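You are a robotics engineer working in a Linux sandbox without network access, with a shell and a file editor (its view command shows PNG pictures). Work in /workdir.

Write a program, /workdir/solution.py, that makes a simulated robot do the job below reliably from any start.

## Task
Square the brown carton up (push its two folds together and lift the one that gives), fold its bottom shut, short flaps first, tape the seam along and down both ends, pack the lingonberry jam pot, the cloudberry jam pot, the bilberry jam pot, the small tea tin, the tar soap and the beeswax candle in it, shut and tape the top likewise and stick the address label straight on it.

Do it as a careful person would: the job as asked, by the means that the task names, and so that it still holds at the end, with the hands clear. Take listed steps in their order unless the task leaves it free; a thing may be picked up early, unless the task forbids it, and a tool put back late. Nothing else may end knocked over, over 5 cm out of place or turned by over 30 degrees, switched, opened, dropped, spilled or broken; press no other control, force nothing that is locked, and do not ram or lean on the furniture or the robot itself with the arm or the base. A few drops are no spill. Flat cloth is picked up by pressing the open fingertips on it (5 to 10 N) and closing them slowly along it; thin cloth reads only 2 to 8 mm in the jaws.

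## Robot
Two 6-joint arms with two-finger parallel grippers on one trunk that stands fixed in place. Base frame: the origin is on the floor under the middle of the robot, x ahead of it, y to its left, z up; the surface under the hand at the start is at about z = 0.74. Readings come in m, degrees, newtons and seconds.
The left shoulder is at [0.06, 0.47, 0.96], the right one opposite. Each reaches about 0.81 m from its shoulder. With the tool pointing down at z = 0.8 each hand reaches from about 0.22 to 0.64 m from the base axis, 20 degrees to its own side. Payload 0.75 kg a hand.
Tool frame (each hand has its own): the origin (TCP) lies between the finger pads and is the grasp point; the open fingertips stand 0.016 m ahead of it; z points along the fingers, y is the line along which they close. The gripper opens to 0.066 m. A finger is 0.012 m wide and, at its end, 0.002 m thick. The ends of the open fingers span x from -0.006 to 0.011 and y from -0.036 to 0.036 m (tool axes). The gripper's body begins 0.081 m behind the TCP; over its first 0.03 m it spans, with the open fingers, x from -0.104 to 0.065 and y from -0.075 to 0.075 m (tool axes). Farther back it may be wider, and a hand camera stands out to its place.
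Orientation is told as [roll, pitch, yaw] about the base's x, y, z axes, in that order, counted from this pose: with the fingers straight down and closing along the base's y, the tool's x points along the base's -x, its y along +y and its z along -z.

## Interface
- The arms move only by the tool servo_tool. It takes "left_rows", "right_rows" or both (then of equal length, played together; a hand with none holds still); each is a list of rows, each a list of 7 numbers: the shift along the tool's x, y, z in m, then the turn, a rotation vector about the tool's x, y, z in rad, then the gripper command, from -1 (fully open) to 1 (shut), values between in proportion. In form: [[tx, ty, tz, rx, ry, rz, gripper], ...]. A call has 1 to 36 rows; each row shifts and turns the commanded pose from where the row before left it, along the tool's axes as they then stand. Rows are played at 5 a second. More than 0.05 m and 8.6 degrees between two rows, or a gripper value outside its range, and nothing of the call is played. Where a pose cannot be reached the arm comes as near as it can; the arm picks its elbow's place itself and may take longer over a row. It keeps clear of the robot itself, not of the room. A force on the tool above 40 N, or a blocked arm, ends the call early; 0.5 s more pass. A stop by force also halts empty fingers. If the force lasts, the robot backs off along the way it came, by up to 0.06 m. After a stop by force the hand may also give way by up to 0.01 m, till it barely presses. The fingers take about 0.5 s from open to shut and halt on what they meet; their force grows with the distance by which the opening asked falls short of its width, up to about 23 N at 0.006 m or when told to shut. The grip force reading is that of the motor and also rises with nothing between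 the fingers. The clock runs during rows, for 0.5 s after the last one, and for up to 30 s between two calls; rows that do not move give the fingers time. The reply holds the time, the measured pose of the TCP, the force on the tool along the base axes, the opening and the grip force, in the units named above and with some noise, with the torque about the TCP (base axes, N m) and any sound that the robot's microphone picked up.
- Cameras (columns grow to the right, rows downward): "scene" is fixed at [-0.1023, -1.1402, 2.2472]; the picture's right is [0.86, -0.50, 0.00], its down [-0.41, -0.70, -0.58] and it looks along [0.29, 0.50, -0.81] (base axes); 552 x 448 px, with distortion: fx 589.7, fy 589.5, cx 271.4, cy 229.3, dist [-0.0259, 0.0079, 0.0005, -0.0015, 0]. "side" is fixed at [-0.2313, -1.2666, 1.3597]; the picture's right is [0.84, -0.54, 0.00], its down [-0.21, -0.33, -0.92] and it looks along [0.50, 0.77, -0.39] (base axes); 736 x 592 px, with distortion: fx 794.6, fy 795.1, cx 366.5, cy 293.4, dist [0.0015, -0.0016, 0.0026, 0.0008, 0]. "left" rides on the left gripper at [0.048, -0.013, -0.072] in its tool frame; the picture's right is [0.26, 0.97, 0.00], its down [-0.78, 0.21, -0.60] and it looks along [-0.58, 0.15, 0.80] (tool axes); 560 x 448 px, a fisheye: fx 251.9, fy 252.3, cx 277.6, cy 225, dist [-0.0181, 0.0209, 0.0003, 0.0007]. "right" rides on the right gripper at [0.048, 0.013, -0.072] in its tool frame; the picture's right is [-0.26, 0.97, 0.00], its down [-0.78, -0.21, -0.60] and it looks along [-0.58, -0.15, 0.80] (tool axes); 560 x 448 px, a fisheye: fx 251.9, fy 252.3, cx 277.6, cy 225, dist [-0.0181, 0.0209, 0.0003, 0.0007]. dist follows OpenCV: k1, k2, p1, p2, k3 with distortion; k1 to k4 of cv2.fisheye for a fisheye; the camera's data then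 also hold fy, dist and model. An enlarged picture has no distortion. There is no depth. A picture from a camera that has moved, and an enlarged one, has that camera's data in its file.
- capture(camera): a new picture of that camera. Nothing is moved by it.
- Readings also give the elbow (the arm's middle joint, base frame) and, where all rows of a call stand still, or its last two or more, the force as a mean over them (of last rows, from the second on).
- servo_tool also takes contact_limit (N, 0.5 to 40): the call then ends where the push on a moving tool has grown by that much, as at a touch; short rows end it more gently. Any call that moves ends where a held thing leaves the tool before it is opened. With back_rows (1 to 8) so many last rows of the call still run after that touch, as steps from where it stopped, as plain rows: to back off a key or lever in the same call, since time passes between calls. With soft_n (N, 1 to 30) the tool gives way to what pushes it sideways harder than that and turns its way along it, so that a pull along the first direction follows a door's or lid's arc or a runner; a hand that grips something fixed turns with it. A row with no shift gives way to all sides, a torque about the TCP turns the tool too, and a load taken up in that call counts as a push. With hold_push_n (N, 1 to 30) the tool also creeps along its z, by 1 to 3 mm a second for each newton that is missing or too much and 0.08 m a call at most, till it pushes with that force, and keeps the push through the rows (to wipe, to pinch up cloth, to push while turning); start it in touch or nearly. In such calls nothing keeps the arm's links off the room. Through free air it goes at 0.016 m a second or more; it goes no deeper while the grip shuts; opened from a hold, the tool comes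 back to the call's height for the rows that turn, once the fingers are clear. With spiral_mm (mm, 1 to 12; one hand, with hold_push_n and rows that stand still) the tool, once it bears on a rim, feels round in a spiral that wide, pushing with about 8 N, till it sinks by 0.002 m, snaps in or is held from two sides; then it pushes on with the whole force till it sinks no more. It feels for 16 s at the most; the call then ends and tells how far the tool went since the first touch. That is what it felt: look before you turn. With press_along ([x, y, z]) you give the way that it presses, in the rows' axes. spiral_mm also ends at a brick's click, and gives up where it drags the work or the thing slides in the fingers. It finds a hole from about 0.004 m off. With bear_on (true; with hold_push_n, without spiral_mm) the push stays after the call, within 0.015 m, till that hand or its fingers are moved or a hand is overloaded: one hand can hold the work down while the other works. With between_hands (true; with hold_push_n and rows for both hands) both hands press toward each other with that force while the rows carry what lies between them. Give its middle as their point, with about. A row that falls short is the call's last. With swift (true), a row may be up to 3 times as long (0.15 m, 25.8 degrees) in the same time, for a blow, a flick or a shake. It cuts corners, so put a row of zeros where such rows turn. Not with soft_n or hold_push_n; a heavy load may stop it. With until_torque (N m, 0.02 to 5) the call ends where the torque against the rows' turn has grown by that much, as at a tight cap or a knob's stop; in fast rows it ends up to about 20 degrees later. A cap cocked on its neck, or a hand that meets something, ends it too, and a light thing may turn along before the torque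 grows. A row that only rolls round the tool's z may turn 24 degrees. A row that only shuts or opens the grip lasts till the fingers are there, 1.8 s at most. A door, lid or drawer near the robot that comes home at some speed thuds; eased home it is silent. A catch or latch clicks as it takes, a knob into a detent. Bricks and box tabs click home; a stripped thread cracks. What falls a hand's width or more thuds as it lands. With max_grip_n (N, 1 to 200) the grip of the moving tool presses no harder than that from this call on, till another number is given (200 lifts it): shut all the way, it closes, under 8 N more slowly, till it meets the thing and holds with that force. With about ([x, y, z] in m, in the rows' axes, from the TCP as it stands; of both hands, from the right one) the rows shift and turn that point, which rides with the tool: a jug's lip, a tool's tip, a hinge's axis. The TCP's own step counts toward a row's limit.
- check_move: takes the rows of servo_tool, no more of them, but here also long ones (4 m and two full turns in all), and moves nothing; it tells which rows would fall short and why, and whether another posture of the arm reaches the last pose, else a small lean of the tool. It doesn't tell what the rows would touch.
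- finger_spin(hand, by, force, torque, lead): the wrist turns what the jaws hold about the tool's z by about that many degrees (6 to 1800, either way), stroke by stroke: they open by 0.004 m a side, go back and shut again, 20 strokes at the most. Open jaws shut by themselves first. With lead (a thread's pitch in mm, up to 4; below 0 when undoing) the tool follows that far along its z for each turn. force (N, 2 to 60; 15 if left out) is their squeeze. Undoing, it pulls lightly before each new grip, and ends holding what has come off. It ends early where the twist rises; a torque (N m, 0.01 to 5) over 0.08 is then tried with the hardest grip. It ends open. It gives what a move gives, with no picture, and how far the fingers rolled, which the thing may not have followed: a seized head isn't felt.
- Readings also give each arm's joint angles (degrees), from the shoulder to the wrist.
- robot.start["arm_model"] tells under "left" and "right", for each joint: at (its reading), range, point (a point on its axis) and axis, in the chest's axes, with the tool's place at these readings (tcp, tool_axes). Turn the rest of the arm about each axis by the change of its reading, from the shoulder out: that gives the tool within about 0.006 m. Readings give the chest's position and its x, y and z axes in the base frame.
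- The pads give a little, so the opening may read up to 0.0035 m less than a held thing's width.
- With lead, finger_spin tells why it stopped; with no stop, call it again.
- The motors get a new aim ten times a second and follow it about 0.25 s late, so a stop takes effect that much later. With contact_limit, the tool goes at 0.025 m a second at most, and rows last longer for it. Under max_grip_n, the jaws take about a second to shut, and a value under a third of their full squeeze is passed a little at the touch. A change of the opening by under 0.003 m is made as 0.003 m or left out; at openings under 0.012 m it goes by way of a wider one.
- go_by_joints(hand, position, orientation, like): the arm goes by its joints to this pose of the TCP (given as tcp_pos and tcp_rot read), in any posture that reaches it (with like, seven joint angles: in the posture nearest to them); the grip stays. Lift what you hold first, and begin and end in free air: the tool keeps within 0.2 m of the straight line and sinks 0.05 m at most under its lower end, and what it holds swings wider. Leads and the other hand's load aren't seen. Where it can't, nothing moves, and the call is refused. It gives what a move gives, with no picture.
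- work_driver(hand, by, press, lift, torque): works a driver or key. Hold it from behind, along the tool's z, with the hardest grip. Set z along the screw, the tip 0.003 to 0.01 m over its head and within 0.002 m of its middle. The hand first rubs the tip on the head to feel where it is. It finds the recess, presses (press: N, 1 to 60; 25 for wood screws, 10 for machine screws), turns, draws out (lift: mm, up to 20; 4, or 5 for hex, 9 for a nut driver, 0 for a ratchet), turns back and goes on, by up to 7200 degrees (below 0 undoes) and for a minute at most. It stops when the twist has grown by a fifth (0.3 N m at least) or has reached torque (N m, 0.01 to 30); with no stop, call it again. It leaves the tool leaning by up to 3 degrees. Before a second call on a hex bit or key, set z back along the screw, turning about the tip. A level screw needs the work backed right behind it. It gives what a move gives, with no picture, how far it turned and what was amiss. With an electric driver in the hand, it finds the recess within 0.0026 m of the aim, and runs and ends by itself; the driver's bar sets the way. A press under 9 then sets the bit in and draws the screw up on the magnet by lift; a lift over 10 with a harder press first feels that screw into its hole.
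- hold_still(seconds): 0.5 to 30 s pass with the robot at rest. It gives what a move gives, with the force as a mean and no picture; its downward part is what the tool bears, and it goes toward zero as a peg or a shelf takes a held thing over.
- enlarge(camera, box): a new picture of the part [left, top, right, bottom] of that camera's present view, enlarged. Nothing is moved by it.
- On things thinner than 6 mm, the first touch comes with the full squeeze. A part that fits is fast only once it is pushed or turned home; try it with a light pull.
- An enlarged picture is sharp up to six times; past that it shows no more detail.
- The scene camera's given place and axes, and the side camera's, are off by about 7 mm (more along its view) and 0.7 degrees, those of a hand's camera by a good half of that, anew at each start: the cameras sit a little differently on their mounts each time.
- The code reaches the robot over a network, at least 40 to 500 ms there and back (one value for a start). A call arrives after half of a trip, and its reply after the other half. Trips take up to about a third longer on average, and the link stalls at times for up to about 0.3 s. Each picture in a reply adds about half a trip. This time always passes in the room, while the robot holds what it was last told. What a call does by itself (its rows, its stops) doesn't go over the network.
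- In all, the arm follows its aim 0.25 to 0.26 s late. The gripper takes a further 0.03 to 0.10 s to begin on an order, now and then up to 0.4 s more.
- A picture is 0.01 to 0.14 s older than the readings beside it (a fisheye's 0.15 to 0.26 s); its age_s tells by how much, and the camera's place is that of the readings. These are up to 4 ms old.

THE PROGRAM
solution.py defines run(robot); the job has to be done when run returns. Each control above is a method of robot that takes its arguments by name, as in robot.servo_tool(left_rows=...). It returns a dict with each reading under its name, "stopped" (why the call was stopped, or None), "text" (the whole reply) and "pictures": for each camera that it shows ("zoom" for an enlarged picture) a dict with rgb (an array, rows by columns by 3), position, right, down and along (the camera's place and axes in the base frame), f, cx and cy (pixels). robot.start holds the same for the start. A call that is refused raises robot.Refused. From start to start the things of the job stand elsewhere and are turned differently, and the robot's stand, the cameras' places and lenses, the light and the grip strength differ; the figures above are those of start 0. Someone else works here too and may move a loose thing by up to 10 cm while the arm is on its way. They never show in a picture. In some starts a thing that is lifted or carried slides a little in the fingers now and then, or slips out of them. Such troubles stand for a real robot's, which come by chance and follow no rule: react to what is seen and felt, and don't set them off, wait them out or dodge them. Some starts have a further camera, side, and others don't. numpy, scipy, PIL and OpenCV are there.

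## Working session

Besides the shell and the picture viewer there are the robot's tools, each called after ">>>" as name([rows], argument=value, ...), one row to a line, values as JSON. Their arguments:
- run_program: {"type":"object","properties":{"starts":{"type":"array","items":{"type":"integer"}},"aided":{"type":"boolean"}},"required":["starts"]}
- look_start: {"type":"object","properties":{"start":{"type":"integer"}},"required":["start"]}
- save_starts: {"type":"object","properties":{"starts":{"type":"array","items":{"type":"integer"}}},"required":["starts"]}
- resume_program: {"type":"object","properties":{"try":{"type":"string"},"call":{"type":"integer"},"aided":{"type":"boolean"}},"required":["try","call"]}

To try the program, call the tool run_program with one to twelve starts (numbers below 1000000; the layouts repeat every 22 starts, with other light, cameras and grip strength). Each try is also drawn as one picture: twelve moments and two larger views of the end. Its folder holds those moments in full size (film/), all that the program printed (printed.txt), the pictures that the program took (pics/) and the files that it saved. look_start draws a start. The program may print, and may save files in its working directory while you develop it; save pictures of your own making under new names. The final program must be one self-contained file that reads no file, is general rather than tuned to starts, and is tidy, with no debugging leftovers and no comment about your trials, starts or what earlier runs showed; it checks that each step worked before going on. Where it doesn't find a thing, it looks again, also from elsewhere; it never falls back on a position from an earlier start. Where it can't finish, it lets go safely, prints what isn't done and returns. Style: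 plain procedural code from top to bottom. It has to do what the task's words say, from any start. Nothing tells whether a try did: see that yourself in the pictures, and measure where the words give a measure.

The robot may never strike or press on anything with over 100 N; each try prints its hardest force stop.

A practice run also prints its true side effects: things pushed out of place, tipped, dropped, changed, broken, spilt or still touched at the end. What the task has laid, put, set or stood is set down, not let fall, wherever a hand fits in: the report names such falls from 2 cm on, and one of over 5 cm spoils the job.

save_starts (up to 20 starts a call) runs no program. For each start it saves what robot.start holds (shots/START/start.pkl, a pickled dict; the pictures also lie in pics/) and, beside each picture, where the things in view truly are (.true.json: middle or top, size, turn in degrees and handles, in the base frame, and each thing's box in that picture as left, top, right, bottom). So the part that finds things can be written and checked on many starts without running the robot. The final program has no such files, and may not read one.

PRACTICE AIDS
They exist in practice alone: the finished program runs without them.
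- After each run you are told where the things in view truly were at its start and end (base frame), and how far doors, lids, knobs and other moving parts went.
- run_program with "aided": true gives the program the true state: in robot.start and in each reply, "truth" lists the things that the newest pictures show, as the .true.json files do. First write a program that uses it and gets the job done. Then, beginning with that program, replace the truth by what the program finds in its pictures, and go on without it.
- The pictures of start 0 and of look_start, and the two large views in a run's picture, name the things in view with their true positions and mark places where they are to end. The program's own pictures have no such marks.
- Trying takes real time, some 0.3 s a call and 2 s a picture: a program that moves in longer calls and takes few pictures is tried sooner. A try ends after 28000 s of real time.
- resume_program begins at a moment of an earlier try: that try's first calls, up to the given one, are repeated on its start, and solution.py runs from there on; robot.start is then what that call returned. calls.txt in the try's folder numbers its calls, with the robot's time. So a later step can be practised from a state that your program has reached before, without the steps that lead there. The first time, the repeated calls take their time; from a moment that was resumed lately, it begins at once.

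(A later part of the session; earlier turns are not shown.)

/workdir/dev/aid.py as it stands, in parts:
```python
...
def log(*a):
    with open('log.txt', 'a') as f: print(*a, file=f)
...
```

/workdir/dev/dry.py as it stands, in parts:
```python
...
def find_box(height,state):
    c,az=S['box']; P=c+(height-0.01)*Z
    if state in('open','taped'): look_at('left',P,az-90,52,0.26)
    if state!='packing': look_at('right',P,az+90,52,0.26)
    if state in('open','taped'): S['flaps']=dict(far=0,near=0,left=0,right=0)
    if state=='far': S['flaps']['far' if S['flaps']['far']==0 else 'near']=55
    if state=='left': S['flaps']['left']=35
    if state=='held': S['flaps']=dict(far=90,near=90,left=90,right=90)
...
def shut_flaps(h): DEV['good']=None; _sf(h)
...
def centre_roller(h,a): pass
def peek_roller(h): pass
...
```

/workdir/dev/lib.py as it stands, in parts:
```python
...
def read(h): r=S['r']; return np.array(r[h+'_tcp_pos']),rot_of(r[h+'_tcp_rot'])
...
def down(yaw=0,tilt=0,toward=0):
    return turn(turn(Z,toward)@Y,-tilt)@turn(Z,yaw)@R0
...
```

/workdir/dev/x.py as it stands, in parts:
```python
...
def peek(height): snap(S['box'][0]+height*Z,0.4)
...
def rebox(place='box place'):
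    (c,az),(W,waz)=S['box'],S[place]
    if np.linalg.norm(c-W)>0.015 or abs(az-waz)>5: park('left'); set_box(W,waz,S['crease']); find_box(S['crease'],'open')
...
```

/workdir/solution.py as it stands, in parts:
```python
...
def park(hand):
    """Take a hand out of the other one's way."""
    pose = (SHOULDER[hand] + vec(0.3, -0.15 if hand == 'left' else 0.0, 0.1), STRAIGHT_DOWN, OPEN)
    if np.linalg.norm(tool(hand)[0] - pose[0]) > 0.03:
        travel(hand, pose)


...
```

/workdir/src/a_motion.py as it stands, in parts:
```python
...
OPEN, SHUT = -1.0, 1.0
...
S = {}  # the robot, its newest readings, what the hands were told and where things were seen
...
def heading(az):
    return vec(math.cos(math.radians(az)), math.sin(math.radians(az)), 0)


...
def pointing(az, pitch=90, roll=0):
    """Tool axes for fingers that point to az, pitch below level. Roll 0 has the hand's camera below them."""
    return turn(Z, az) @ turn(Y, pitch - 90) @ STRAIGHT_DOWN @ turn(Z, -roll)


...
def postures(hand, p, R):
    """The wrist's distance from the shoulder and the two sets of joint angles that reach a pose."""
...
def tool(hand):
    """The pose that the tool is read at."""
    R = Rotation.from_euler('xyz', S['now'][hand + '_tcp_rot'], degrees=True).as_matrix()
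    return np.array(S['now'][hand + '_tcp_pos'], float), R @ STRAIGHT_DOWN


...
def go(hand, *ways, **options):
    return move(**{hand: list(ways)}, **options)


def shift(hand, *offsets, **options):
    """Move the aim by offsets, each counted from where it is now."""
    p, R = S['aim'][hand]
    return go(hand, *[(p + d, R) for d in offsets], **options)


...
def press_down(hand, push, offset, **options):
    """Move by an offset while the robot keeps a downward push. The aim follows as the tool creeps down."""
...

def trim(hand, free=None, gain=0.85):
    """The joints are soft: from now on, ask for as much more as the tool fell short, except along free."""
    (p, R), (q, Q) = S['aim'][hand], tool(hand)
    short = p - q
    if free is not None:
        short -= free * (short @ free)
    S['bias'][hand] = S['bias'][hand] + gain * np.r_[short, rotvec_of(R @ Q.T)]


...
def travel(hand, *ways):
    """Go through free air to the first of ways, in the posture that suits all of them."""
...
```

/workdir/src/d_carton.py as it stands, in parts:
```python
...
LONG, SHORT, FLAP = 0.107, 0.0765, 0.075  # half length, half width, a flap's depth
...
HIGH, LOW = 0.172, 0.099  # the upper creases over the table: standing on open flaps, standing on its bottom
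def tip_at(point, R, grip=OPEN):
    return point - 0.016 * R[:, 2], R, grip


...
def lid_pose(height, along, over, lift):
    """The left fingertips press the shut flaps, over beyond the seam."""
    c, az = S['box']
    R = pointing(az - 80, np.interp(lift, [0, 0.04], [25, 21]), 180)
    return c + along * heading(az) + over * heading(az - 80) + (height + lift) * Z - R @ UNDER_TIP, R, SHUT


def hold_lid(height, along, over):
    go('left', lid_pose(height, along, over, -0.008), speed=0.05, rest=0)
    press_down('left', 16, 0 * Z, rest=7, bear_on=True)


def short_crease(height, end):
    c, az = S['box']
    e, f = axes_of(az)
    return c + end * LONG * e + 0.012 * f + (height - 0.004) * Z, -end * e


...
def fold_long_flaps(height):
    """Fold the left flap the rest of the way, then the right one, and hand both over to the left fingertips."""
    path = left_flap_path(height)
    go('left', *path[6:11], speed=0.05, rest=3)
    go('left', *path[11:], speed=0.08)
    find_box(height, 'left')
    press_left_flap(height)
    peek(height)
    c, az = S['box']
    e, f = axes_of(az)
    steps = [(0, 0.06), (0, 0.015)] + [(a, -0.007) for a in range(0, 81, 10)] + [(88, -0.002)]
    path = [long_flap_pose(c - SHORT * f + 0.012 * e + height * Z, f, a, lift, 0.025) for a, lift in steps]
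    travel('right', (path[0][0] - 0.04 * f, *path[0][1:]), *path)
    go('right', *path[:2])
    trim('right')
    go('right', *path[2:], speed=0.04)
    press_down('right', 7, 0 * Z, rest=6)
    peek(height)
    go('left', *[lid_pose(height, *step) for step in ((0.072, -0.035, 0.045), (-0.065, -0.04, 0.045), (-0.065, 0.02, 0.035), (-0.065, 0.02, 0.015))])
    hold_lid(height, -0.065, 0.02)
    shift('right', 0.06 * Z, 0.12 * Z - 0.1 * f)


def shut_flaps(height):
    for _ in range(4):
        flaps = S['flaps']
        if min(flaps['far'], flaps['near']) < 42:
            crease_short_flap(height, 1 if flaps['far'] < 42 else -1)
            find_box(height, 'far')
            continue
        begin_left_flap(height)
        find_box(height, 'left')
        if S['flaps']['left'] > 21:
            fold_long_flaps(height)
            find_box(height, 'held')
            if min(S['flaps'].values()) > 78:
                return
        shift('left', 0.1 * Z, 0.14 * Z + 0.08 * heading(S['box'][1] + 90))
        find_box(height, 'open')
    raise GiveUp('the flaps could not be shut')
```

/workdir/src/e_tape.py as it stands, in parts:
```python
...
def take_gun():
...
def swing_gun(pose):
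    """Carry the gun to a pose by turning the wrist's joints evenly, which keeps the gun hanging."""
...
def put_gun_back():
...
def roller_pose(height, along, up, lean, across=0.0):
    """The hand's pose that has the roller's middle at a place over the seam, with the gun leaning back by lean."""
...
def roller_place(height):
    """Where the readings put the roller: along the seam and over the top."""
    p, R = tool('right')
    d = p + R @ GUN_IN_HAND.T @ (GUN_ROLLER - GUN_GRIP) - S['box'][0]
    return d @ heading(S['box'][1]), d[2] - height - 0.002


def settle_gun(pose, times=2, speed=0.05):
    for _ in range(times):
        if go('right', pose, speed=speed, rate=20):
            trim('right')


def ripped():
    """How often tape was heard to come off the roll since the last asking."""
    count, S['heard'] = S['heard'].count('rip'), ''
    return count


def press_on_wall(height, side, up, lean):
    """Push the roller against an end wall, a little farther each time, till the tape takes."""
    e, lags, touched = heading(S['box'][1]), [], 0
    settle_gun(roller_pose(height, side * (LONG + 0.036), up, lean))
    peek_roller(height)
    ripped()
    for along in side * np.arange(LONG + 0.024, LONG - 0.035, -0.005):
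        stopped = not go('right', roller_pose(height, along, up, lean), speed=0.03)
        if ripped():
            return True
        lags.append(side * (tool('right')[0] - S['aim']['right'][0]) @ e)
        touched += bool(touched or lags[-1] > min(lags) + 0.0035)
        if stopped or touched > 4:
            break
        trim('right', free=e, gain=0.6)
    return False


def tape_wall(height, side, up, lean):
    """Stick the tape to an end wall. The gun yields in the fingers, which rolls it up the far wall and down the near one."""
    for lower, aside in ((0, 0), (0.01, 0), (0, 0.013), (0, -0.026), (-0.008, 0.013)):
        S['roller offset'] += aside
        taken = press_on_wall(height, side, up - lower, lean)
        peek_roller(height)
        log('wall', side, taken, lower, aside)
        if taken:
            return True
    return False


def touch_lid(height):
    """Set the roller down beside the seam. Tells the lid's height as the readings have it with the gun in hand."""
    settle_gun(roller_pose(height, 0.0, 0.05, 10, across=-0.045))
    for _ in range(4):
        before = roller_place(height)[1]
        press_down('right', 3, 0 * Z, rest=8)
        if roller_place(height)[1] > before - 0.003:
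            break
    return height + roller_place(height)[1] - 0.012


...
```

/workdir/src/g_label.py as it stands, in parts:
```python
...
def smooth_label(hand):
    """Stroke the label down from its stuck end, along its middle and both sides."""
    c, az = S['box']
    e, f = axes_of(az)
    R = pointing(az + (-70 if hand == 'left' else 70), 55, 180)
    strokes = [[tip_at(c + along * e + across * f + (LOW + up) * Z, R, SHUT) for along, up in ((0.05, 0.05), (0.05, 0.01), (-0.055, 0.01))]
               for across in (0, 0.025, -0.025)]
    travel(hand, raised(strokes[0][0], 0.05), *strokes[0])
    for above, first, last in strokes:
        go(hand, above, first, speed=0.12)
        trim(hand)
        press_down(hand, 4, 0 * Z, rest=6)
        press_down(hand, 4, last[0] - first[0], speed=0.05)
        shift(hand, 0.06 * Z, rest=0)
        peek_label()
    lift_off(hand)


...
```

```bash
cd /workdir && cat dev/aid.py dev/x.py dev/mk.py dev/ALL dev/sum.sh dev/lg.sh dev/fl.sh dev/src.py dev/geo.py
```

```text
# ================= development wrapper (not part of the final program)
import pickle, json, time, sys, traceback
DEV = {'n': 0, 'T': {}}
def log(*a):
    with open('log.txt', 'a') as f: print(*a, file=f)
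_call = call
def call(name, **args):
    DEV['n'] += 1
    try: r = _call(name, **args)
    except Exception as e:
        log(f"[{DEV['n']}] {name} REFUSED", e); raise
    if r.get('truth'):
        DEV['last'] = {t['name'].replace('brown carton ', ''): t for t in r['truth']}; DEV['T'].update(DEV['last'])
    for c, p in r.get('pictures', {}).items():
        f = f"p{DEV['n']:03d}_{DEV.get('stage')}_{args.get('camera')}"
        cv2.imwrite(f + '.png', p['rgb'][..., ::-1])
        d = {k: (v.tolist() if hasattr(v, 'tolist') else v) for k, v in p.items() if k != 'rgb'}
        d['truth'] = r.get('truth'); d['now'] = {k: np.asarray(v).tolist() for k, v in S['now'].items() if k.startswith(HANDS)}
        json.dump(d, open(f + '.json', 'w'))
    extra = [l[:150] for l in r['text'].split('\n') if not l.startswith(('t:', 'left_', 'right_', 'chest', 'left joints allow', 'right joints allow', 'stops so far'))]
    if extra and name not in ('capture', 'enlarge'): log(f"[{DEV['n']}] !!", extra)
    return r
def show(h, tag=''):
    r = S['now']; p, R = tool(h); a = S['aim'][h]
    log(f"[{DEV['n']}] t{r['t']:.0f} {tag} {h[0]} p", p.round(3), 'e', ((p - a[0]) * 1000).round().astype(int), np.degrees(rotvec_of(R @ a[1].T)).round().astype(int), 'b', (S['bias'][h][:3] * 1000).round().astype(int),
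        'F', np.round(r[h + '_force']).astype(int), 'gap %.0f' % (gap(h) * 1000), 'j', joints(h).round().astype(int))
def where():
    return '/'.join(f'{f.name}:{f.lineno}' for f in traceback.extract_stack()[:-2] if f.name not in ('go', 'shift', 'set_grip', '<lambda>'))[-34:].split('/')[-1]
_move, _travel = move, travel
def move(left=None, right=None, **k):
    for h, w in zip(HANDS, (left, right)):
        if w:
            e = ease_along(h, joints(h), [S['aim'][h]] + list(w))
            if e < 0: log('   LOW EASE %.0f' % e, h, where())
    ok = _move(left, right, **k)
    for h, w in zip(HANDS, (left, right)):
        if w: show(h, where())
    return ok
def travel(h, *ways):
    e = best_posture(h, ways)[0]
    if e < 0: log('   LOW EASE (travel) %.0f' % e, h, where())
    _travel(h, *ways); show(h, 'T ' + where())
_detour = detour
def detour(*a):
    r = _detour(*a)
    if any(r): log('   detour', a[0], r)
    return r
def snap(P, size=0.4, cams=('side',)):
    for c in cams:
        if c not in DEV['cams']: c = 'scene'
        p = DEV['cams'][c]; d = np.asarray(P) - p['position']; z = d @ p['along']
        u = p['cx'] + p['f'] * (d @ p['right']) / z; v = p['cy'] + p['f'] * (d @ p['down']) / z; k = p['f'] * size / z / 2
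        W, H = (736, 592) if c == 'side' else (552, 448)
        u, v = np.clip(u, 20, W - 20), np.clip(v, 20, H - 20)
        call('enlarge', camera=c, box=[int(max(0, u - k * 1.2)), int(max(0, v - k)), int(min(W, u + k * 1.2)), int(min(H, v + k))])
    T = DEV.get('last', {}); b = T.get('brown carton', {})
    log('  @%d' % DEV['n'], ' '.join(''.join(w[0] for w in k.split()[:2]).replace('bw', 'K').replace('lw', 'L').replace('rw', 'R') + '=%.0f' % t['now'] for k, t in sorted(T.items()) if 'now' in t), b.get('centre'), b.get('yaw'), b.get('tilt'))
def run(robot):
    begin(robot)
    if RESUME:
        s, d = pickle.loads(RESUME); S.update(s); DEV.update(d)
    else:
        DEV['cams'] = {k: {a: b for a, b in v.items() if a != 'rgb'} for k, v in robot.start['pictures'].items()}
        DEV['T'] = {t['name'].replace('brown carton ', ''): t for t in robot.start.get('truth') or []}
    for name in STAGES:
        DEV['stage'] = name.split('(')[0]; log('==== ', name, DEV['n'], 't%.0f' % S['now']['t'], time.strftime('%H:%M:%S'))
        try: eval(name if '(' in name else name + '()')
        except GiveUp as e:
            log('GAVE UP', e); print('GAVE UP', name, e); break
        except Exception:
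            log(traceback.format_exc()); print(traceback.format_exc()[-600:]); break
        s = {k: v for k, v in S.items() if k != 'robot'}; s['now'] = {k: v for k, v in s['now'].items() if k != 'pictures'}
        pickle.dump((s, DEV), open(f"state_{DEV['n']}.pk", 'wb'))
    log('==== end', DEV['n'], 't%.0f' % S['now']['t'], time.strftime('%H:%M:%S'))
OFFS={0:(0,-.035),1:(0,0),2:(-.05,.03),3:(0,0),4:(-.02,.08),5:(-.045,-.04),6:(.0,.13),7:(-.045,-.09),8:(0,0),9:(.03,.1),10:(.03,-.07),11:(0,.15),12:(.05,.15),13:(0,-.1),14:(.01,.1),15:(.02,-.1),16:(.04,.04),17:(-.02,.07),18:(.05,.15),19:(-.01,.02),20:(-.02,.02),21:(-.01,-.03)}
def flat(t): return vec(*t['centre'][:2],TABLE)
def peek(height): snap(S['box'][0]+height*Z,0.4)
SURVEY=(('left',0.34,0.28,90),('left',0.42,0.18,72),('left',0.33,0.04,90),('right',0.34,-0.8,90),('right',0.42,-0.62,72),('right',0.34,-0.5,90),('right',0.42,-0.27,72),('right',0.34,-0.17,90))
def survey():
    S.update({'goods':{},'gun':(vec(5,5,0),0),'label':(vec(5,5,0),0),'sheet':(vec(5,5,0),0),'carton':(vec(5,5,0),0),'wall angle':2})
    for h,x,y,pitch in SURVEY:
        travel(h,(vec(x,y,1.05),pointing(0,pitch))); call('capture',camera=h)
    park('left'); park('right'); call('capture',camera='scene')
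    T=DEV['T']
    if 'red tape gun' not in T or 'brown carton' not in T:
        for y in (-0.7,-0.55,-0.3,-0.15): snap(vec(0.48,y,0.77),0.25)
    S['goods']={n:(flat(T[n]),T[n]['yaw']) for n in GOODS}
    S['gun']=(flat(T['red tape gun']),T['red tape gun']['yaw']); S['label']=(flat(T['address label']),T['address label']['yaw']+90)
    S['carton']=(flat(T['brown carton']),T['brown carton']['yaw'])
    dx=np.clip(S['label'][0][0]-0.605,-.05,.05); dy=np.clip((S['label'][0][1]+0.02+S['gun'][0][1]+0.66)/2,-.1,.15)
    S['sheet']=(vec(0.7+dx,-0.36+dy,TABLE),0.)
    S['table']=np.array([(x,y,TABLE) for x in np.arange(0.25+dx+0.035,0.72,0.015) for y in np.arange(-0.9+dy,0.29+dy-0.035,0.015)])
    choose_places(); log('places',S['pop place'],S['box place'],'gun',S['gun'],'carton',S['carton'])
def find_good(hand,name):
    call('capture',camera=hand)
    if name not in DEV['last']: snap(S['goods'][name][0]+0.03*Z,0.15)
    t=DEV['T'][name]; log('  ',name,t['centre'],t['yaw'],'tilt',t.get('tilt'),name in DEV['last']); S['goods'][name]=(flat(t),t['yaw'])
def find_gun():
    call('capture',camera='right')
    if 'red tape gun' not in DEV['last']: snap(S['gun'][0],0.2)
    t=DEV['T']['red tape gun']; S['gun']=(flat(t),t['yaw']); log('   gun',t['centre'],t['yaw'],t['tilt'])
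def look_at(hand,target,az,pitch,distance):
    R=pointing(az,pitch); travel(hand,(target-distance*R[:,2],R,OPEN)); return call('capture',camera=hand)
def root():
    L=DEV['last']
    if 'brown carton' in L: return L['brown carton']
    t=L['inside']; return dict(yaw=t['yaw'],centre=np.array(t['top'])+0.042*heading(t['yaw']+90))
def find_carton():
    O,az=S['carton']; m=O+0.075*heading(az)
    travel('right',(vec(m[0]-0.02,m[1],1.03),pointing(0),OPEN)); call('capture',camera='right'); call('capture',camera='scene'); snap(O,0.4)
    t=root(); S['carton']=(flat(t),t['yaw']); log('   carton',S['carton'][0].round(3),S['carton'][1])
def find_tube():
    O,az=S['carton']; look_at('right',O+0.08*Z,az+140,45,0.28); call('capture',camera='scene'); snap(O+0.07*Z,0.4)
    t=DEV['T']['brown carton']; S['carton']=(flat(t),t['yaw']); S['wall angle']=DEV['T']['right wall']['now']
def find_box(height,state):
    c,az=S['box']; P=c+(height-0.01)*Z
    if state in('open','taped'): look_at('left',P,az-90,52,0.26)
    if state!='packing': look_at('right',P,az+90,52,0.26)
    else: call('capture',camera='right')
    if state in('left','held'): call('capture',camera='left')
    if state!='packing': call('capture',camera='scene')
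    snap(P,0.4); T=DEV['T']; t=T['brown carton']; k=T['back wall']
    c=(flat(t)+flat(k))/2; az=wrap(t['yaw'],180); S['box']=(c,az); log('   box',state,c.round(3),az)
    side='bottom' if height==HIGH else 'top'; names=dict(zip(('far','near','left','right'),('left','right','front','back') if height==HIGH else ('left','right','back','front')))
    S['flaps']={k:T.get(f'{n} {side} flap',{'now':0})['now'] for k,n in names.items()}; log('   flaps',S['flaps'])
    if abs(t['tilt']-90)>6: raise GiveUp('box tipped')
def true_gun(t):
    from scipy.optimize import least_squares
    c=vec(*t['centre']); h=vec(*t['handles'][0]); R0=tool('right')[1]@GUN_IN_HAND.T
    def res(v):
        R=spin(v)@R0
        return np.r_[(c+R@vec(-0.094,-0.0175,0)-h)/0.0007,(np.degrees(np.arccos(R[2,2]))-t['tilt'])/0.4,wrap(azimuth(R[:,0])-t['yaw'])/1.0,v/0.3]
    return c,spin(least_squares(res,np.zeros(3)).x)@R0
def true_roller():
    t=DEV['last'].get('red tape gun'); T=DEV['T']
    if not t: return None
    g,R=true_gun(t); b=T['brown carton']; az=wrap(b['yaw'],180); c=(flat(b)+flat(T['back wall']))/2; e,f=axes_of(az); d=g+R@vec(0.1415,-0.0505,0)-c
    return vec(d@e,d@f,d[2]-S['crease']-0.014),np.degrees(np.arctan2(R[:,0]@e,-R[2,0])),t['tilt'],wrap(azimuth(R[:,2])+90-az),c,az
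def peek_roller(height):
    call('capture',camera='left'); c,az=S['box']; a,b=roller_place(S['crease']); snap(c+a*heading(az)+(height+0.05)*Z,0.36,('scene',))
    if 'red tape gun' not in DEV['last']: snap(c+a*heading(az)+(height+0.05)*Z,0.36)
    r=true_roller()
    if r: log('   ROLLER true',(r[0]*1000).round(),'lean %.0f tilt %d yaw %.0f'%r[1:4],'read %.0f %.0f'%(a*1000,b*1000),'box',r[4].round(3),r[5])
def centre_roller(height,across):
    r=true_roller()
    if r: S['roller offset']-=r[0][1]-across; log('   offset %.0f'%(S['roller offset']*1000))
def peek_carton(): snap(S['carton'][0]+0.07*Z,0.4)
def sq():
    for h in (0.007,0.004,0.009):
        ok=pop_open(h); log('GAVE WAY',ok,h); peek_carton()
        if ok: break
        lift_off('right'); lift_off('left'); find_carton()
    fold_over(); find_tube()
def st(): stand_up(*S['box place']); find_box(HIGH,'open'); rebox()
def flip():
    find_box(HIGH,'taped'); c,az=S['box']; turn_over(float(np.clip(c[1]-S['gun'][0][1]-0.42,-0.03,0.08))); find_box(LOW,'open')
def rebox(place='box place'):
    (c,az),(W,waz)=S['box'],S[place]
    if np.linalg.norm(c-W)>0.015 or abs(az-waz)>5: park('left'); set_box(W,waz,S['crease']); find_box(S['crease'],'open')
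def find_label(hand):
    call('capture',camera=hand)
    if 'address label' not in DEV['last']: snap(S['label'][0]+0.07*Z,0.2)
    t=DEV['T']['address label']; S['label']=(flat(t),t['yaw']+90)
def peek_label():
    call('capture',camera='scene'); snap(S['box'][0]+0.13*Z,0.25); t=DEV['T']['address label']; log('   LABEL',t['centre'],t['yaw'],t['tilt'],t['foot_top_z'],'address label' in DEV['last'])
# mk.py 'stage;stage' [run call] : builds solution.py = src/*.py + dev/aid.py + dev/x.py ; mk.py final : src only
import sys,glob
src='\n\n'.join(open(f).read() for f in sorted(glob.glob('/workdir/src/*.py')))
if sys.argv[1]!='final':
    res=None
    if len(sys.argv)>2:
        f,=glob.glob(f'/workdir/runs/{sys.argv[2] if chr(95) in sys.argv[2] else sys.argv[2]+chr(42)}/state_{sys.argv[3]}.pk'); res=open(f,'rb').read(); print(f)
    src+=open('/workdir/dev/aid.py').read()+'\n'+open('/workdir/dev/x.py').read()+open('/workdir/dev/exp.py').read()+f"\nSTAGES={sys.argv[1].split(';')!r}\nRESUME={res!r}\n"
open('/workdir/solution.py','w').write(src)
survey;clear_work_area;place_carton;sq;st;shut_flaps(HIGH);tape_seam(HIGH);flip;rebox('packing place');pack;rebox;shut_flaps(LOW);tape_seam(LOW);stick_label
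#!/bin/bash
# sum.sh rundir [from] : key lines of a log
sed -n "/${2:-====}/,\$p" /workdir/runs/$1/log.txt | grep -v -E '^\[[0-9]+\] t' | grep -E '====|ROLLER|flaps |wall|top |cut|touch|box |!!|LOW E|GAVE|LABEL|label plan|tilt [1-9]|Error' | grep -v -E 'packing|heard' | sed -E "s/ +/ /g; s/\[ /[/g; s/ \]/]/g; s/([ [-])0\./\1./g; s/np.float64//g; s/(\.[0-9]{3})[0-9]+/\1/g; s/ \.74\]/]/; s/'(far|near|left|right)': //g; s/([0-9])\.[0-9]([,}])/\1\2/g; s/ [0-9:]{8}$//; s/ box \[.*\] [-0-9.]+$//; s/; the commanded.*//" | cut -c1-130 | tr '\n' '|' | sed 's/|====/\n==/g; s/| flaps//g'; echo
#!/bin/bash
# compact log of a run dir (default newest): lg.sh [dir] [from-pattern]
d=${1:-$(ls -d /workdir/runs/* | tail -1)}; [ -d "$d" ] || d=/workdir/runs/$1
sed -n "/${2:-====}/,\$p" $d/log.txt | sed -E 's/ +/ /g; s/\[ /[/g; s/ \]/]/g; s/([ [-])0\./\1./g; s/ j \[.*//; s/ b \[[^]]*\]//; s/; the commanded pose is now the measured one//' | cut -c1-220
#!/bin/bash
# fl.sh rundir pattern n : compact log part
/workdir/dev/lg.sh $1 "${4:-shut_flaps}" | grep -A$3 -m1 "$2" | grep -v -E 'detour|travel:|look_at' | sed -E 's/[a-z_]+:([0-9]+)/\1/; s/ [a-z]*t=[-0-9]*//g; s/ gap [0-9]*//; s/ t[0-9]+ / /; s/ [KL]=[0-9]*//g'
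import glob,sys,numpy as np
exec('\n'.join(open(f).read() for f in sorted(glob.glob('/workdir/src/*.py'))))
np.set_printoptions(precision=3,suppress=True,linewidth=160)
def easy(h,ways): return round(max(ease_along(h,q,ways) for q in postures(h,*ways[0][:2])[1]))
import numpy as np, cv2, json, glob, pickle
from scipy.spatial.transform import Rotation as Rot
def cam_axes(p): return np.array([p['right'],p['down'],p['along']],float)
def project(p,X):
    d=(np.atleast_2d(X)-np.array(p['position']))@cam_axes(p).T
    fy=p.get('fy',p['f'])
    if p.get('model')=='fisheye':
        r=np.hypot(d[:,0],d[:,1])+1e-12; th=np.arctan2(r,d[:,2]); k=p['dist']
        td=th*(1+k[0]*th**2+k[1]*th**4+k[2]*th**6+k[3]*th**8)
        x,y=d[:,0]*td/r,d[:,1]*td/r
    else:
        x,y=d[:,0]/d[:,2],d[:,1]/d[:,2]
        if p.get('model')=='radial':
            k=p['dist']; r2=x*x+y*y; s=1+k[0]*r2+k[1]*r2*r2
            x,y=x*s+2*k[2]*x*y+k[3]*(r2+2*x*x), y*s+k[2]*(r2+2*y*y)+2*k[3]*x*y
    return np.c_[p['cx']+p['f']*x,p['cy']+fy*y]
def rays(p,uv):
    uv=np.atleast_2d(uv).astype(float)
    x=(uv[:,0]-p['cx'])/p['f']; y=(uv[:,1]-p['cy'])/p.get('fy',p['f'])
    if p.get('model')=='fisheye':
        td=np.hypot(x,y)+1e-12; th=td.copy(); k=p['dist']
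        for _ in range(8): th=td/(1+k[0]*th**2+k[1]*th**4+k[2]*th**6+k[3]*th**8)
        d=np.c_[x/td*np.sin(th),y/td*np.sin(th),np.cos(th)]
    else:
        if p.get('model')=='radial':
            k=p['dist']; x0,y0=x,y
            for _ in range(6):
                r2=x*x+y*y; s=1+k[0]*r2+k[1]*r2*r2
                x,y=(x0-2*k[2]*x*y-k[3]*(r2+2*x*x))/s,(y0-k[2]*(r2+2*y*y)-2*k[3]*x*y)/s
        d=np.c_[x,y,np.ones_like(x)]; d/=np.linalg.norm(d,axis=1)[:,None]
    return d@cam_axes(p)
def on_plane(p,uv,z):
    d=rays(p,uv); o=np.array(p['position'])
    return o+d*((z-o[2])/d[:,2])[:,None]
def topview(p,x0,x1,y0,y1,z,res):
    xs=np.arange(x1,x0,-res); ys=np.arange(y1,y0,-res)
    X,Y=np.meshgrid(xs,ys,indexing='ij')
    uv=project(p,np.c_[X.ravel(),Y.ravel(),np.full(X.size,z)]).reshape(X.shape+(2,)).astype(np.float32)
    return cv2.remap(p['rgb'],uv[...,0],uv[...,1],cv2.INTER_LINEAR)
def load(f):
    p=json.load(open(f[:-4]+'.json')); p['rgb']=cv2.imread(f)[...,::-1].copy(); return p
def truth(s):
    T={}
    for f in glob.glob(f'/workdir/shots/{s}/pics/*.true.json'):
        for t in json.load(open(f))['things']: T.setdefault(t['name'],t)
    return T
```

```bash
cd /workdir && python3 - <<'EOF'
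import re
p='src/a_motion.py'; s=open(p).read()
s=s.replace('''def trim(hand, free=None, gain=0.85):''','''def let_up(hand, by=0.06):
    """Lift a hand that has pressed down. The robot aimed deeper than it was told, so the lag is taken anew."""
    if shift(hand, by * Z, speed=0.1):
        trim(hand, gain=1)


def trim(hand, free=None, gain=0.85):''')
open(p,'w').write(s)

p='src/d_carton.py'; s=open(p).read()
s=s.replace('''    hold_lid(height, -0.065, 0.02)
    shift('right', 0.06 * Z, 0.12 * Z - 0.1 * f)
''','''    hold_lid(height, -0.065, 0.02)
    let_up('right')
    shift('right', 0.06 * Z - 0.1 * f)
''')
s=s.replace('''def short_crease(height, end):''','''def move_hold(height, along, over):
    let_up('left')
    go('left', lid_pose(height, along, over, 0.04), lid_pose(height, along, over, 0.012))
    hold_lid(height, along, over)


def splay_long_flaps(height):
    """Bend the long flaps a little outward, so that the short ones pass between them."""
    c, az = S['box']
    R = pointing(az + 90)
    for side in (1, -1):
        out = side * heading(az + 90)
        path = [tip_at(c + across * out + (height + up) * Z, R, SHUT) for across, up in (
            (0.03, 0.14), (0.03, 0.055), (SHORT + 0.012, 0.055), (0.03, 0.055), (0.03, 0.14))]
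        if side > 0:
            travel('right', *path)
        go('right', path[1])
        trim('right')
        go('right', path[2], speed=0.05, rest=5)
        go('right', path[3], rest=0)
    go('right', path[4])


def short_crease(height, end):''')
s=s.replace('''        shift('left', 0.1 * Z, 0.14 * Z + 0.08 * heading(S['box'][1] + 90))
        find_box(height, 'open')''','''        let_up('left', 0.1)
        shift('left', 0.04 * Z + 0.08 * heading(S['box'][1] + 90))
        find_box(height, 'open')''')
open(p,'w').write(s)

p='src/e_tape.py'; s=open(p).read()
i=s.index('def press_on_wall')
s=s[:i]+'''def press_on_wall(height, side, up, lean):
    """Push the roller against an end wall and roll it on, up the far wall and down the near one, till the tape takes."""
    e, lags, touched = heading(S['box'][1]), [], 0
    settle_gun(roller_pose(height, side * (LONG + 0.034), up, lean))
    peek_roller(height)
    ripped()
    for along in side * np.arange(LONG + 0.024, LONG - 0.035, -0.005):
        stopped = not go('right', roller_pose(height, along, up, lean), speed=0.03)
        if ripped():
            return True
        lags.append(side * (tool('right')[0] - S['aim']['right'][0]) @ e)
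        touched += bool(touched or lags[-1] > min(lags) + 0.0035)
        if stopped or touched > 3:
            break
        trim('right', free=e, gain=0.6)
    peek_roller(height)
    for way in side * np.arange(0.006, 0.04, 0.006):
        stopped = not go('right', roller_pose(height, along, up + way, lean), speed=0.03)
        if ripped():
            return True
        if stopped or side * (roller_place(height)[1] - up) > 0.014:
            break
    return False


def tape_wall(height, side, up, lean):
    for aside in (0, 0.013, -0.026):
        S['roller offset'] += aside
        taken = press_on_wall(height, side, up, lean)
        peek_roller(height)
        log('wall', side, taken, lean, aside)
        if taken:
            return True
    S['roller offset'] += 0.013
    return False


def touch_lid(height, along, across, lean):
    """Set the roller down on the lid. Tells the lid's height as the readings have it with the gun in hand."""
    settle_gun(roller_pose(height, along, 0.05, lean, across))
    for _ in range(4):
        before = roller_place(height)[1]
        press_down('right', 3, 0 * Z, rest=8)
        if roller_place(height)[1] > before - 0.003:
            break
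    return height + roller_place(height)[1] - 0.012


def cut_tape(height):
    """Tip the gun forward on the near wall till its blade cuts."""
    wall, up = roller_place(height)
    for lean, off in ((45, 0.007), (32, 0.007), (24, 0.009), (16, 0.008)):
        go('right', roller_pose(height, wall - off, up - 0.012, lean), speed=0.04, rate=20)
        peek_roller(height)
        if 'snap' in S['heard']:
            break
    log('cut', lean, S['heard'])
    go('right', roller_pose(height, wall - 0.04, -0.03, 25), roller_pose(height, wall - 0.04, 0.07, 15), speed=0.06, rate=20)
    return 'snap' in S['heard']


def roll_along(height, to, push):
    """Roll over the top with a steady push."""
    press_down('right', push, 0 * Z, rest=10)
    log('   top down', np.round(roller_place(height), 3), ripped())
    first = roller_place(height)[0]
    for _ in range(4):
        press_down('right', push, (to - first) / 4 * heading(S['box'][1]), speed=0.04)
        log('   top at', np.round(roller_place(height), 3), ripped())


def tape_seam(crease):
    S['roller offset'] = 0.0
    take_gun()
    swing_gun(roller_pose(crease, 0.06, 0.08, 10, across=-0.2))
    go('right', roller_pose(crease, 0.01, 0.08, 10, across=-0.045))
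    height = touch_lid(crease, 0, -0.045, 10)
    peek_roller(height)
    log('touch', height - crease)
    centre_roller(height, -0.045)
    let_up('right', 0.045)
    lean = next(a for a in range(8, 60) if postures('right', *roller_pose(height, LONG + 0.02, -0.02, a))[0] < 0.563)
    settle_gun(roller_pose(height, LONG + 0.034, 0.04, lean + 6), times=1, speed=0.1)
    tape_wall(height, 1, -0.024, lean)
    wall = roller_place(height)[0]
    log('wall at', wall - LONG)
    go('right', roller_pose(height, wall + 0.003, 0.03, 15), roller_pose(height, wall - 0.022, 0.03, 10), speed=0.04, rate=15)
    roll_along(height, 0.01, 4)
    peek_roller(height)
    move_hold(crease, -0.04, -0.052)
    roll_along(height, 0.005 - LONG, 3)
    peek_roller(height)
    move_hold(crease, -0.015, 0.005)
    let_up('right', 0.045)
    S['roller offset'] += 0.006
    height = touch_lid(height, 0.025 - LONG, 0, 62)
    log('touch', height - crease, ripped())
    peek_roller(height)
    let_up('right', 0.04)
    go('right', roller_pose(height, -LONG - 0.036, 0.03, 62), speed=0.06)
    tape_wall(height, -1, -0.006, 62)
    cut_tape(height)
    let_up('left', 0.08)
    shift('left', 0.05 * Z + 0.1 * heading(S['box'][1] + 90))
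    go('right', roller_pose(crease, -0.05, 0.07, 10, across=-0.2))
    put_gun_back()
    peek(crease)
'''
open(p,'w').write(s)

p='src/g_label.py'; s=open(p).read()
s=s.replace("        shift(hand, 0.06 * Z, rest=0)\n","        let_up(hand)\n")
open(p,'w').write(s)

p='dev/x.py'; s=open(p).read()
s=s.replace("else ('left','right','back','front')))","else ('right','left','front','back')))")
s+='''def splay(): park('left'); splay_long_flaps(LOW); find_box(LOW,'open')
'''
open(p,'w').write(s)
open('dev/ALL','w').write("survey;clear_work_area;place_carton;sq;st;shut_flaps(HIGH);tape_seam(HIGH);flip;rebox('packing place');pack;rebox;splay;shut_flaps(LOW);tape_seam(LOW);stick_label\n")
EOF
grep -h "flaps {" runs/083_start11/log.txt | sed -E "s/'(far|near|left|right)': //g" | tr '\n' ' ' | cut -c1-900; cat dev/dry.py | head -100
```

```text
   flaps {0.0, 0.5, 0.0, -1.2}    flaps {56.3, 0.5, 0.0, -1.2}    flaps {53.7, 55.7, 0.0, -1.2}    flaps {88.4, 81.5, 34.2, -1.2}    flaps {88.6, 84.1, 45.0, -1.2}    flaps {90.0, 90.0, 89.3, 90.3}    flaps {90.0, 90.0, 89.9, 90.3}    flaps {0.3, 0.0, 4.6, 0.2}    flaps {0.3, 0.0, 4.6, 0.2}    flaps {0.3, 0.0, 4.6, 0.2}    flaps {0.3, 0.0, 4.6, 0.2}    flaps {0.3, 0.0, 4.6, 0.2}    flaps {0.3, 0.0, 4.6, 0.2}    flaps {0.3, 0.0, 2.2, 0.2}    flaps {0.3, 0.0, 2.2, 0.2}    flaps {0.3, 0.0, 5.1, 0.2}    flaps {0.3, 1.4, 5.1, 0.2}    flaps {0.3, 1.4, 5.0, 0.2}    flaps {0.3, 1.3, 4.9, 0.2}    flaps {0.3, 1.5, 4.8, 0.2} 
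# dry run of solution.py with an ideal robot (no physics): catches code errors and joint limits
import sys,os,numpy as np,tempfile,pickle,time
sys.path.insert(0,'/workdir/dev'); import geo
src=open('/workdir/solution.py').read(); os.chdir(tempfile.mkdtemp())
for start in sys.argv[1:] or ['11']:
    G={}; exec(src,G); S=G['S']; out=[]; near={}
    class Robot:
        class Refused(Exception): pass
        def __init__(s):
            s.start=pickle.load(open(f'/workdir/shots/{start}/start.pkl','rb')); T=geo.truth(start)
            if 'brown carton' not in T:
                t=T['brown carton inside']; T['brown carton']=dict(name='brown carton',yaw=t['yaw'],centre=np.array(t['top'])+0.042*G['heading'](t['yaw']+90))
            g=__import__('json').load(open('/workdir/dev/guns.json'))[str(int(start)%22)]; T['red tape gun']=dict(name='red tape gun',centre=[*g[:2],0.77],yaw=g[2])
            s.start['truth']=list(T.values()); s.poses=[]
        def reply(s): return dict(S['now'],text='t:',stopped=None,pictures={},truth=None)
        def put(s,r,h,p,R,q):
            r[h+'_tcp_pos']=p; r[h+'_tcp_rot']=G['Rotation'].from_matrix(R@G['STRAIGHT_DOWN']).as_euler('xyz',degrees=True); r[h+'_joint angles']=np.insert(q*G['JOINT_SIGN'][h],2,0)
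        def servo_tool(s,left_rows=None,right_rows=None,**k):
            r=s.reply()
            for h,rows in (('left',left_rows),('right',right_rows)):
                if rows:
                    p,R=G['tool'](h); q=G['joints'](h)
                    for w in rows:
                        assert np.linalg.norm(w[:3])<=0.0501 and np.degrees(np.linalg.norm(w[3:6]))<=8.61 and abs(w[6])<=1
                        p=p+R@w[:3]; R=R@G['spin'](w[3:6]); q=min((q+G['wrap'](o-q) for o in G['postures'](h,p,R)[1]),key=lambda o:np.abs(o-q).sum())
                        if 'goods' in S and S['goods']:
                            names=[n for n in S['goods'] if n!=G['DEV'].get('good')]
                            for n,b in [(n,[G['good_block'](n)]) for n in names]+[('fix',G['fixtures']()[2:])]+([] if G['DEV']['stage']=='tape_seam' else [('gun',G['fixtures']()[:2])]):
                                d=G['room_for']((p,R,1.0 if w[6]>0 else -1.0),b)
                                if d<(0.008 if G['DEV'].get('good') else 0.02 if n in('fix','gun') else 0.03):
                                    key=(n[:5],h[0],[f.name for f in __import__('traceback').extract_stack() if f.name not in('go','shift','set_grip','move','call','servo_tool','feel','touch_down','lift_off')][-1]); near[key]=min(near.get(key,1),d)
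                    s.put(r,h,p,R,q); r['t']=r['t']+0.2*len(rows)/(2 if left_rows and right_rows else 1); r[h+'_finger_gap']=0.047 if w[6]>0 else 0.066
            r['t']+=0.8
            return r
        def go_by_joints(s,hand,position,orientation,like):
            r=s.reply(); r[hand+'_tcp_pos']=position; r[hand+'_tcp_rot']=orientation; r[hand+'_joint angles']=like; r['t']+=2.5; return r
        def __getattr__(s,n): return lambda **k: s.reply()
    exec('''
def snap(*a,**k): pass
def find_good(h,n): pass
def find_gun(): pass
def find_carton(): pass
def find_tube():
    O,az=S['carton']; look_at('right',O+0.08*Z,az+140,45,0.28); S['wall angle']=87
def find_box(height,state):
    c,az=S['box']; P=c+(height-0.01)*Z
    if state in('open','taped'): look_at('left',P,az-90,52,0.26)
    if state!='packing': look_at('right',P,az+90,52,0.26)
    if state in('open','taped'): S['flaps']=dict(far=0,near=0,left=0,right=0)
    if state=='far': S['flaps']['far' if S['flaps']['far']==0 else 'near']=55
    if state=='left': S['flaps']['left']=35
    if state=='held': S['flaps']=dict(far=90,near=90,left=90,right=90)
_pu=pick_up
def pick_up(h,n,p): DEV['good']=n; return _pu(h,n,p)
_pc=place_carton
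def place_carton(): DEV['good']=None; _pc()
_sf=shut_flaps
def shut_flaps(h): DEV['good']=None; _sf(h)
_bp=best_push
def best_push():
    r=_bp(); log('PUSH',r and (r[1][0][:2].round(2),round(r[1][1]))); return r
def centre_roller(h,a): pass
def peek_roller(h): pass
def peek_label(): pass
def find_label(h): pass
_po=pop_open
def pop_open(h): _po(h); return True
_tw=tape_wall
def tape_wall(*a): S['heard']='rip'; press_on_wall(*a)
_sg=shift_good
def shift_good(n,*a):
    b=S['goods'][n][0]; _sg(n,*a); log('MOVE',n[:5],b[:2].round(2),S['goods'][n][0][:2].round(2))
''',G)
    if os.path.exists('/workdir/dev/dryx.py'): exec(open('/workdir/dev/dryx.py').read(),G)
    G['log']=lambda *a: out.append(' '.join(map(str,a)))
    t0=time.time(); G['run'](Robot())
    keep=[l.strip() for l in out if os.environ.get('V') or any(w in l for w in('LOW EASE','GAVE','Trace','MOVE','PUSH','==== end','label plan'))]
    keep+=['NEAR %s %s %s %.0f'%(*k,1000*d) for k,d in near.items() if os.environ.get('V') or d<(-0.008 if k[0]=='gun' else 0.003 if k[2] in('pick_up','shift_good','back_off','pack_good','lift_good') else 0.012)]
    if not os.environ.get('V'):
        low={}
        for l in keep:
            if 'LOW' in l: w=l.replace('(travel)','').split(); k=w[3][0]+' '+w[4].split(':')[0]; low[k]=min(low.get(k,0),int(w[2]))
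        keep=['M%d P%d'%(sum('MOVE' in l for l in keep),sum('PUSH' in l for l in keep))]+[l for l in keep if not any(w in l for w in('LOW','MOVE','PUSH'))]+['E %s %d'%kv for kv in low.items() if kv[1]<-1]
    print(start,'cpu %.0f'%(time.time()-t0),('\n' if os.environ.get('V') else ' | ').join(keep))
    if os.environ.get('P'):
        import cv2
        im=np.full((330,640,3),255,np.uint8); px=lambda p:(int(230-p[1]*400),int(330-(p[0]-0.1)*400))
        g=np.array([(x,y,0.75) for x in np.arange(0.1,0.9,0.0025) for y in np.arange(-1.0,0.55,0.0025)])
        for p in S['table']: cv2.circle(im,px(p),1,(200,200,200),-1)
        for blocks,col in ((G['work_area']() if 'box' not in S else [],(220,255,220)),(G['fixtures'](),(120,120,120)),(G['obstacles']()[-1:],(60,140,200))):
            if len(blocks):
                for p in g[G['clearance'](g,blocks)<0]: im[px(p)[::-1][0]%330,px(p)[0]%640]=col
        for n,(c,a) in S['goods'].items(): cv2.circle(im,px(c),10,(0,0,255),1); cv2.putText(im,n[:2],(px(c)[0]-8,px(c)[1]+4),0,0.4,(0,0,0))
        cv2.putText(im,start,(5,15),0,0.5,(0,0,0)); cv2.imwrite(f'/workdir/v/d{start}.png',im)
```

```bash
cd /workdir && grep -c let_up src/*.py && cat dev/ALL && python3 dev/mk.py "$(cat dev/ALL)" && python3 dev/dry.py 9 11 13 14 2>&1 | cut -c1-400
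```

```text
src/a_motion.py:1
src/c_goods.py:0
src/d_carton.py:3
src/e_tape.py:4
src/f_flip.py:0
src/g_label.py:1
survey;clear_work_area;place_carton;sq;st;shut_flaps(HIGH);tape_seam(HIGH);flip;rebox('packing place');pack;rebox;splay;shut_flaps(LOW);tape_seam(LOW);stick_label
9 cpu 3 M7 P2 | GAVE WAY True 0.007 | label plan ('left', (30, 20, 90)) | ==== end 660 t1286 23:22:46 | E l look_at -3 | E l smooth_label -10 | E l press_down -7
11 cpu 3 M8 P1 | GAVE WAY True 0.007 | label plan ('left', (30, 20, 90)) | ==== end 653 t1254 23:22:49 | NEAR small l turn_over 6 | E r fold_over -6 | E l smooth_label -5 | E l press_down -2
13 cpu 3 M10 P2 | GAVE WAY True 0.007 | label plan ('right', (38, 20, 90)) | ==== end 707 t1388 23:22:52
14 cpu 3 M7 P1 | GAVE WAY True 0.007 | label plan ('left', (30, 35, 90)) | ==== end 645 t1253 23:22:54 | E l smooth_label -2 | E l lift_off -2
```

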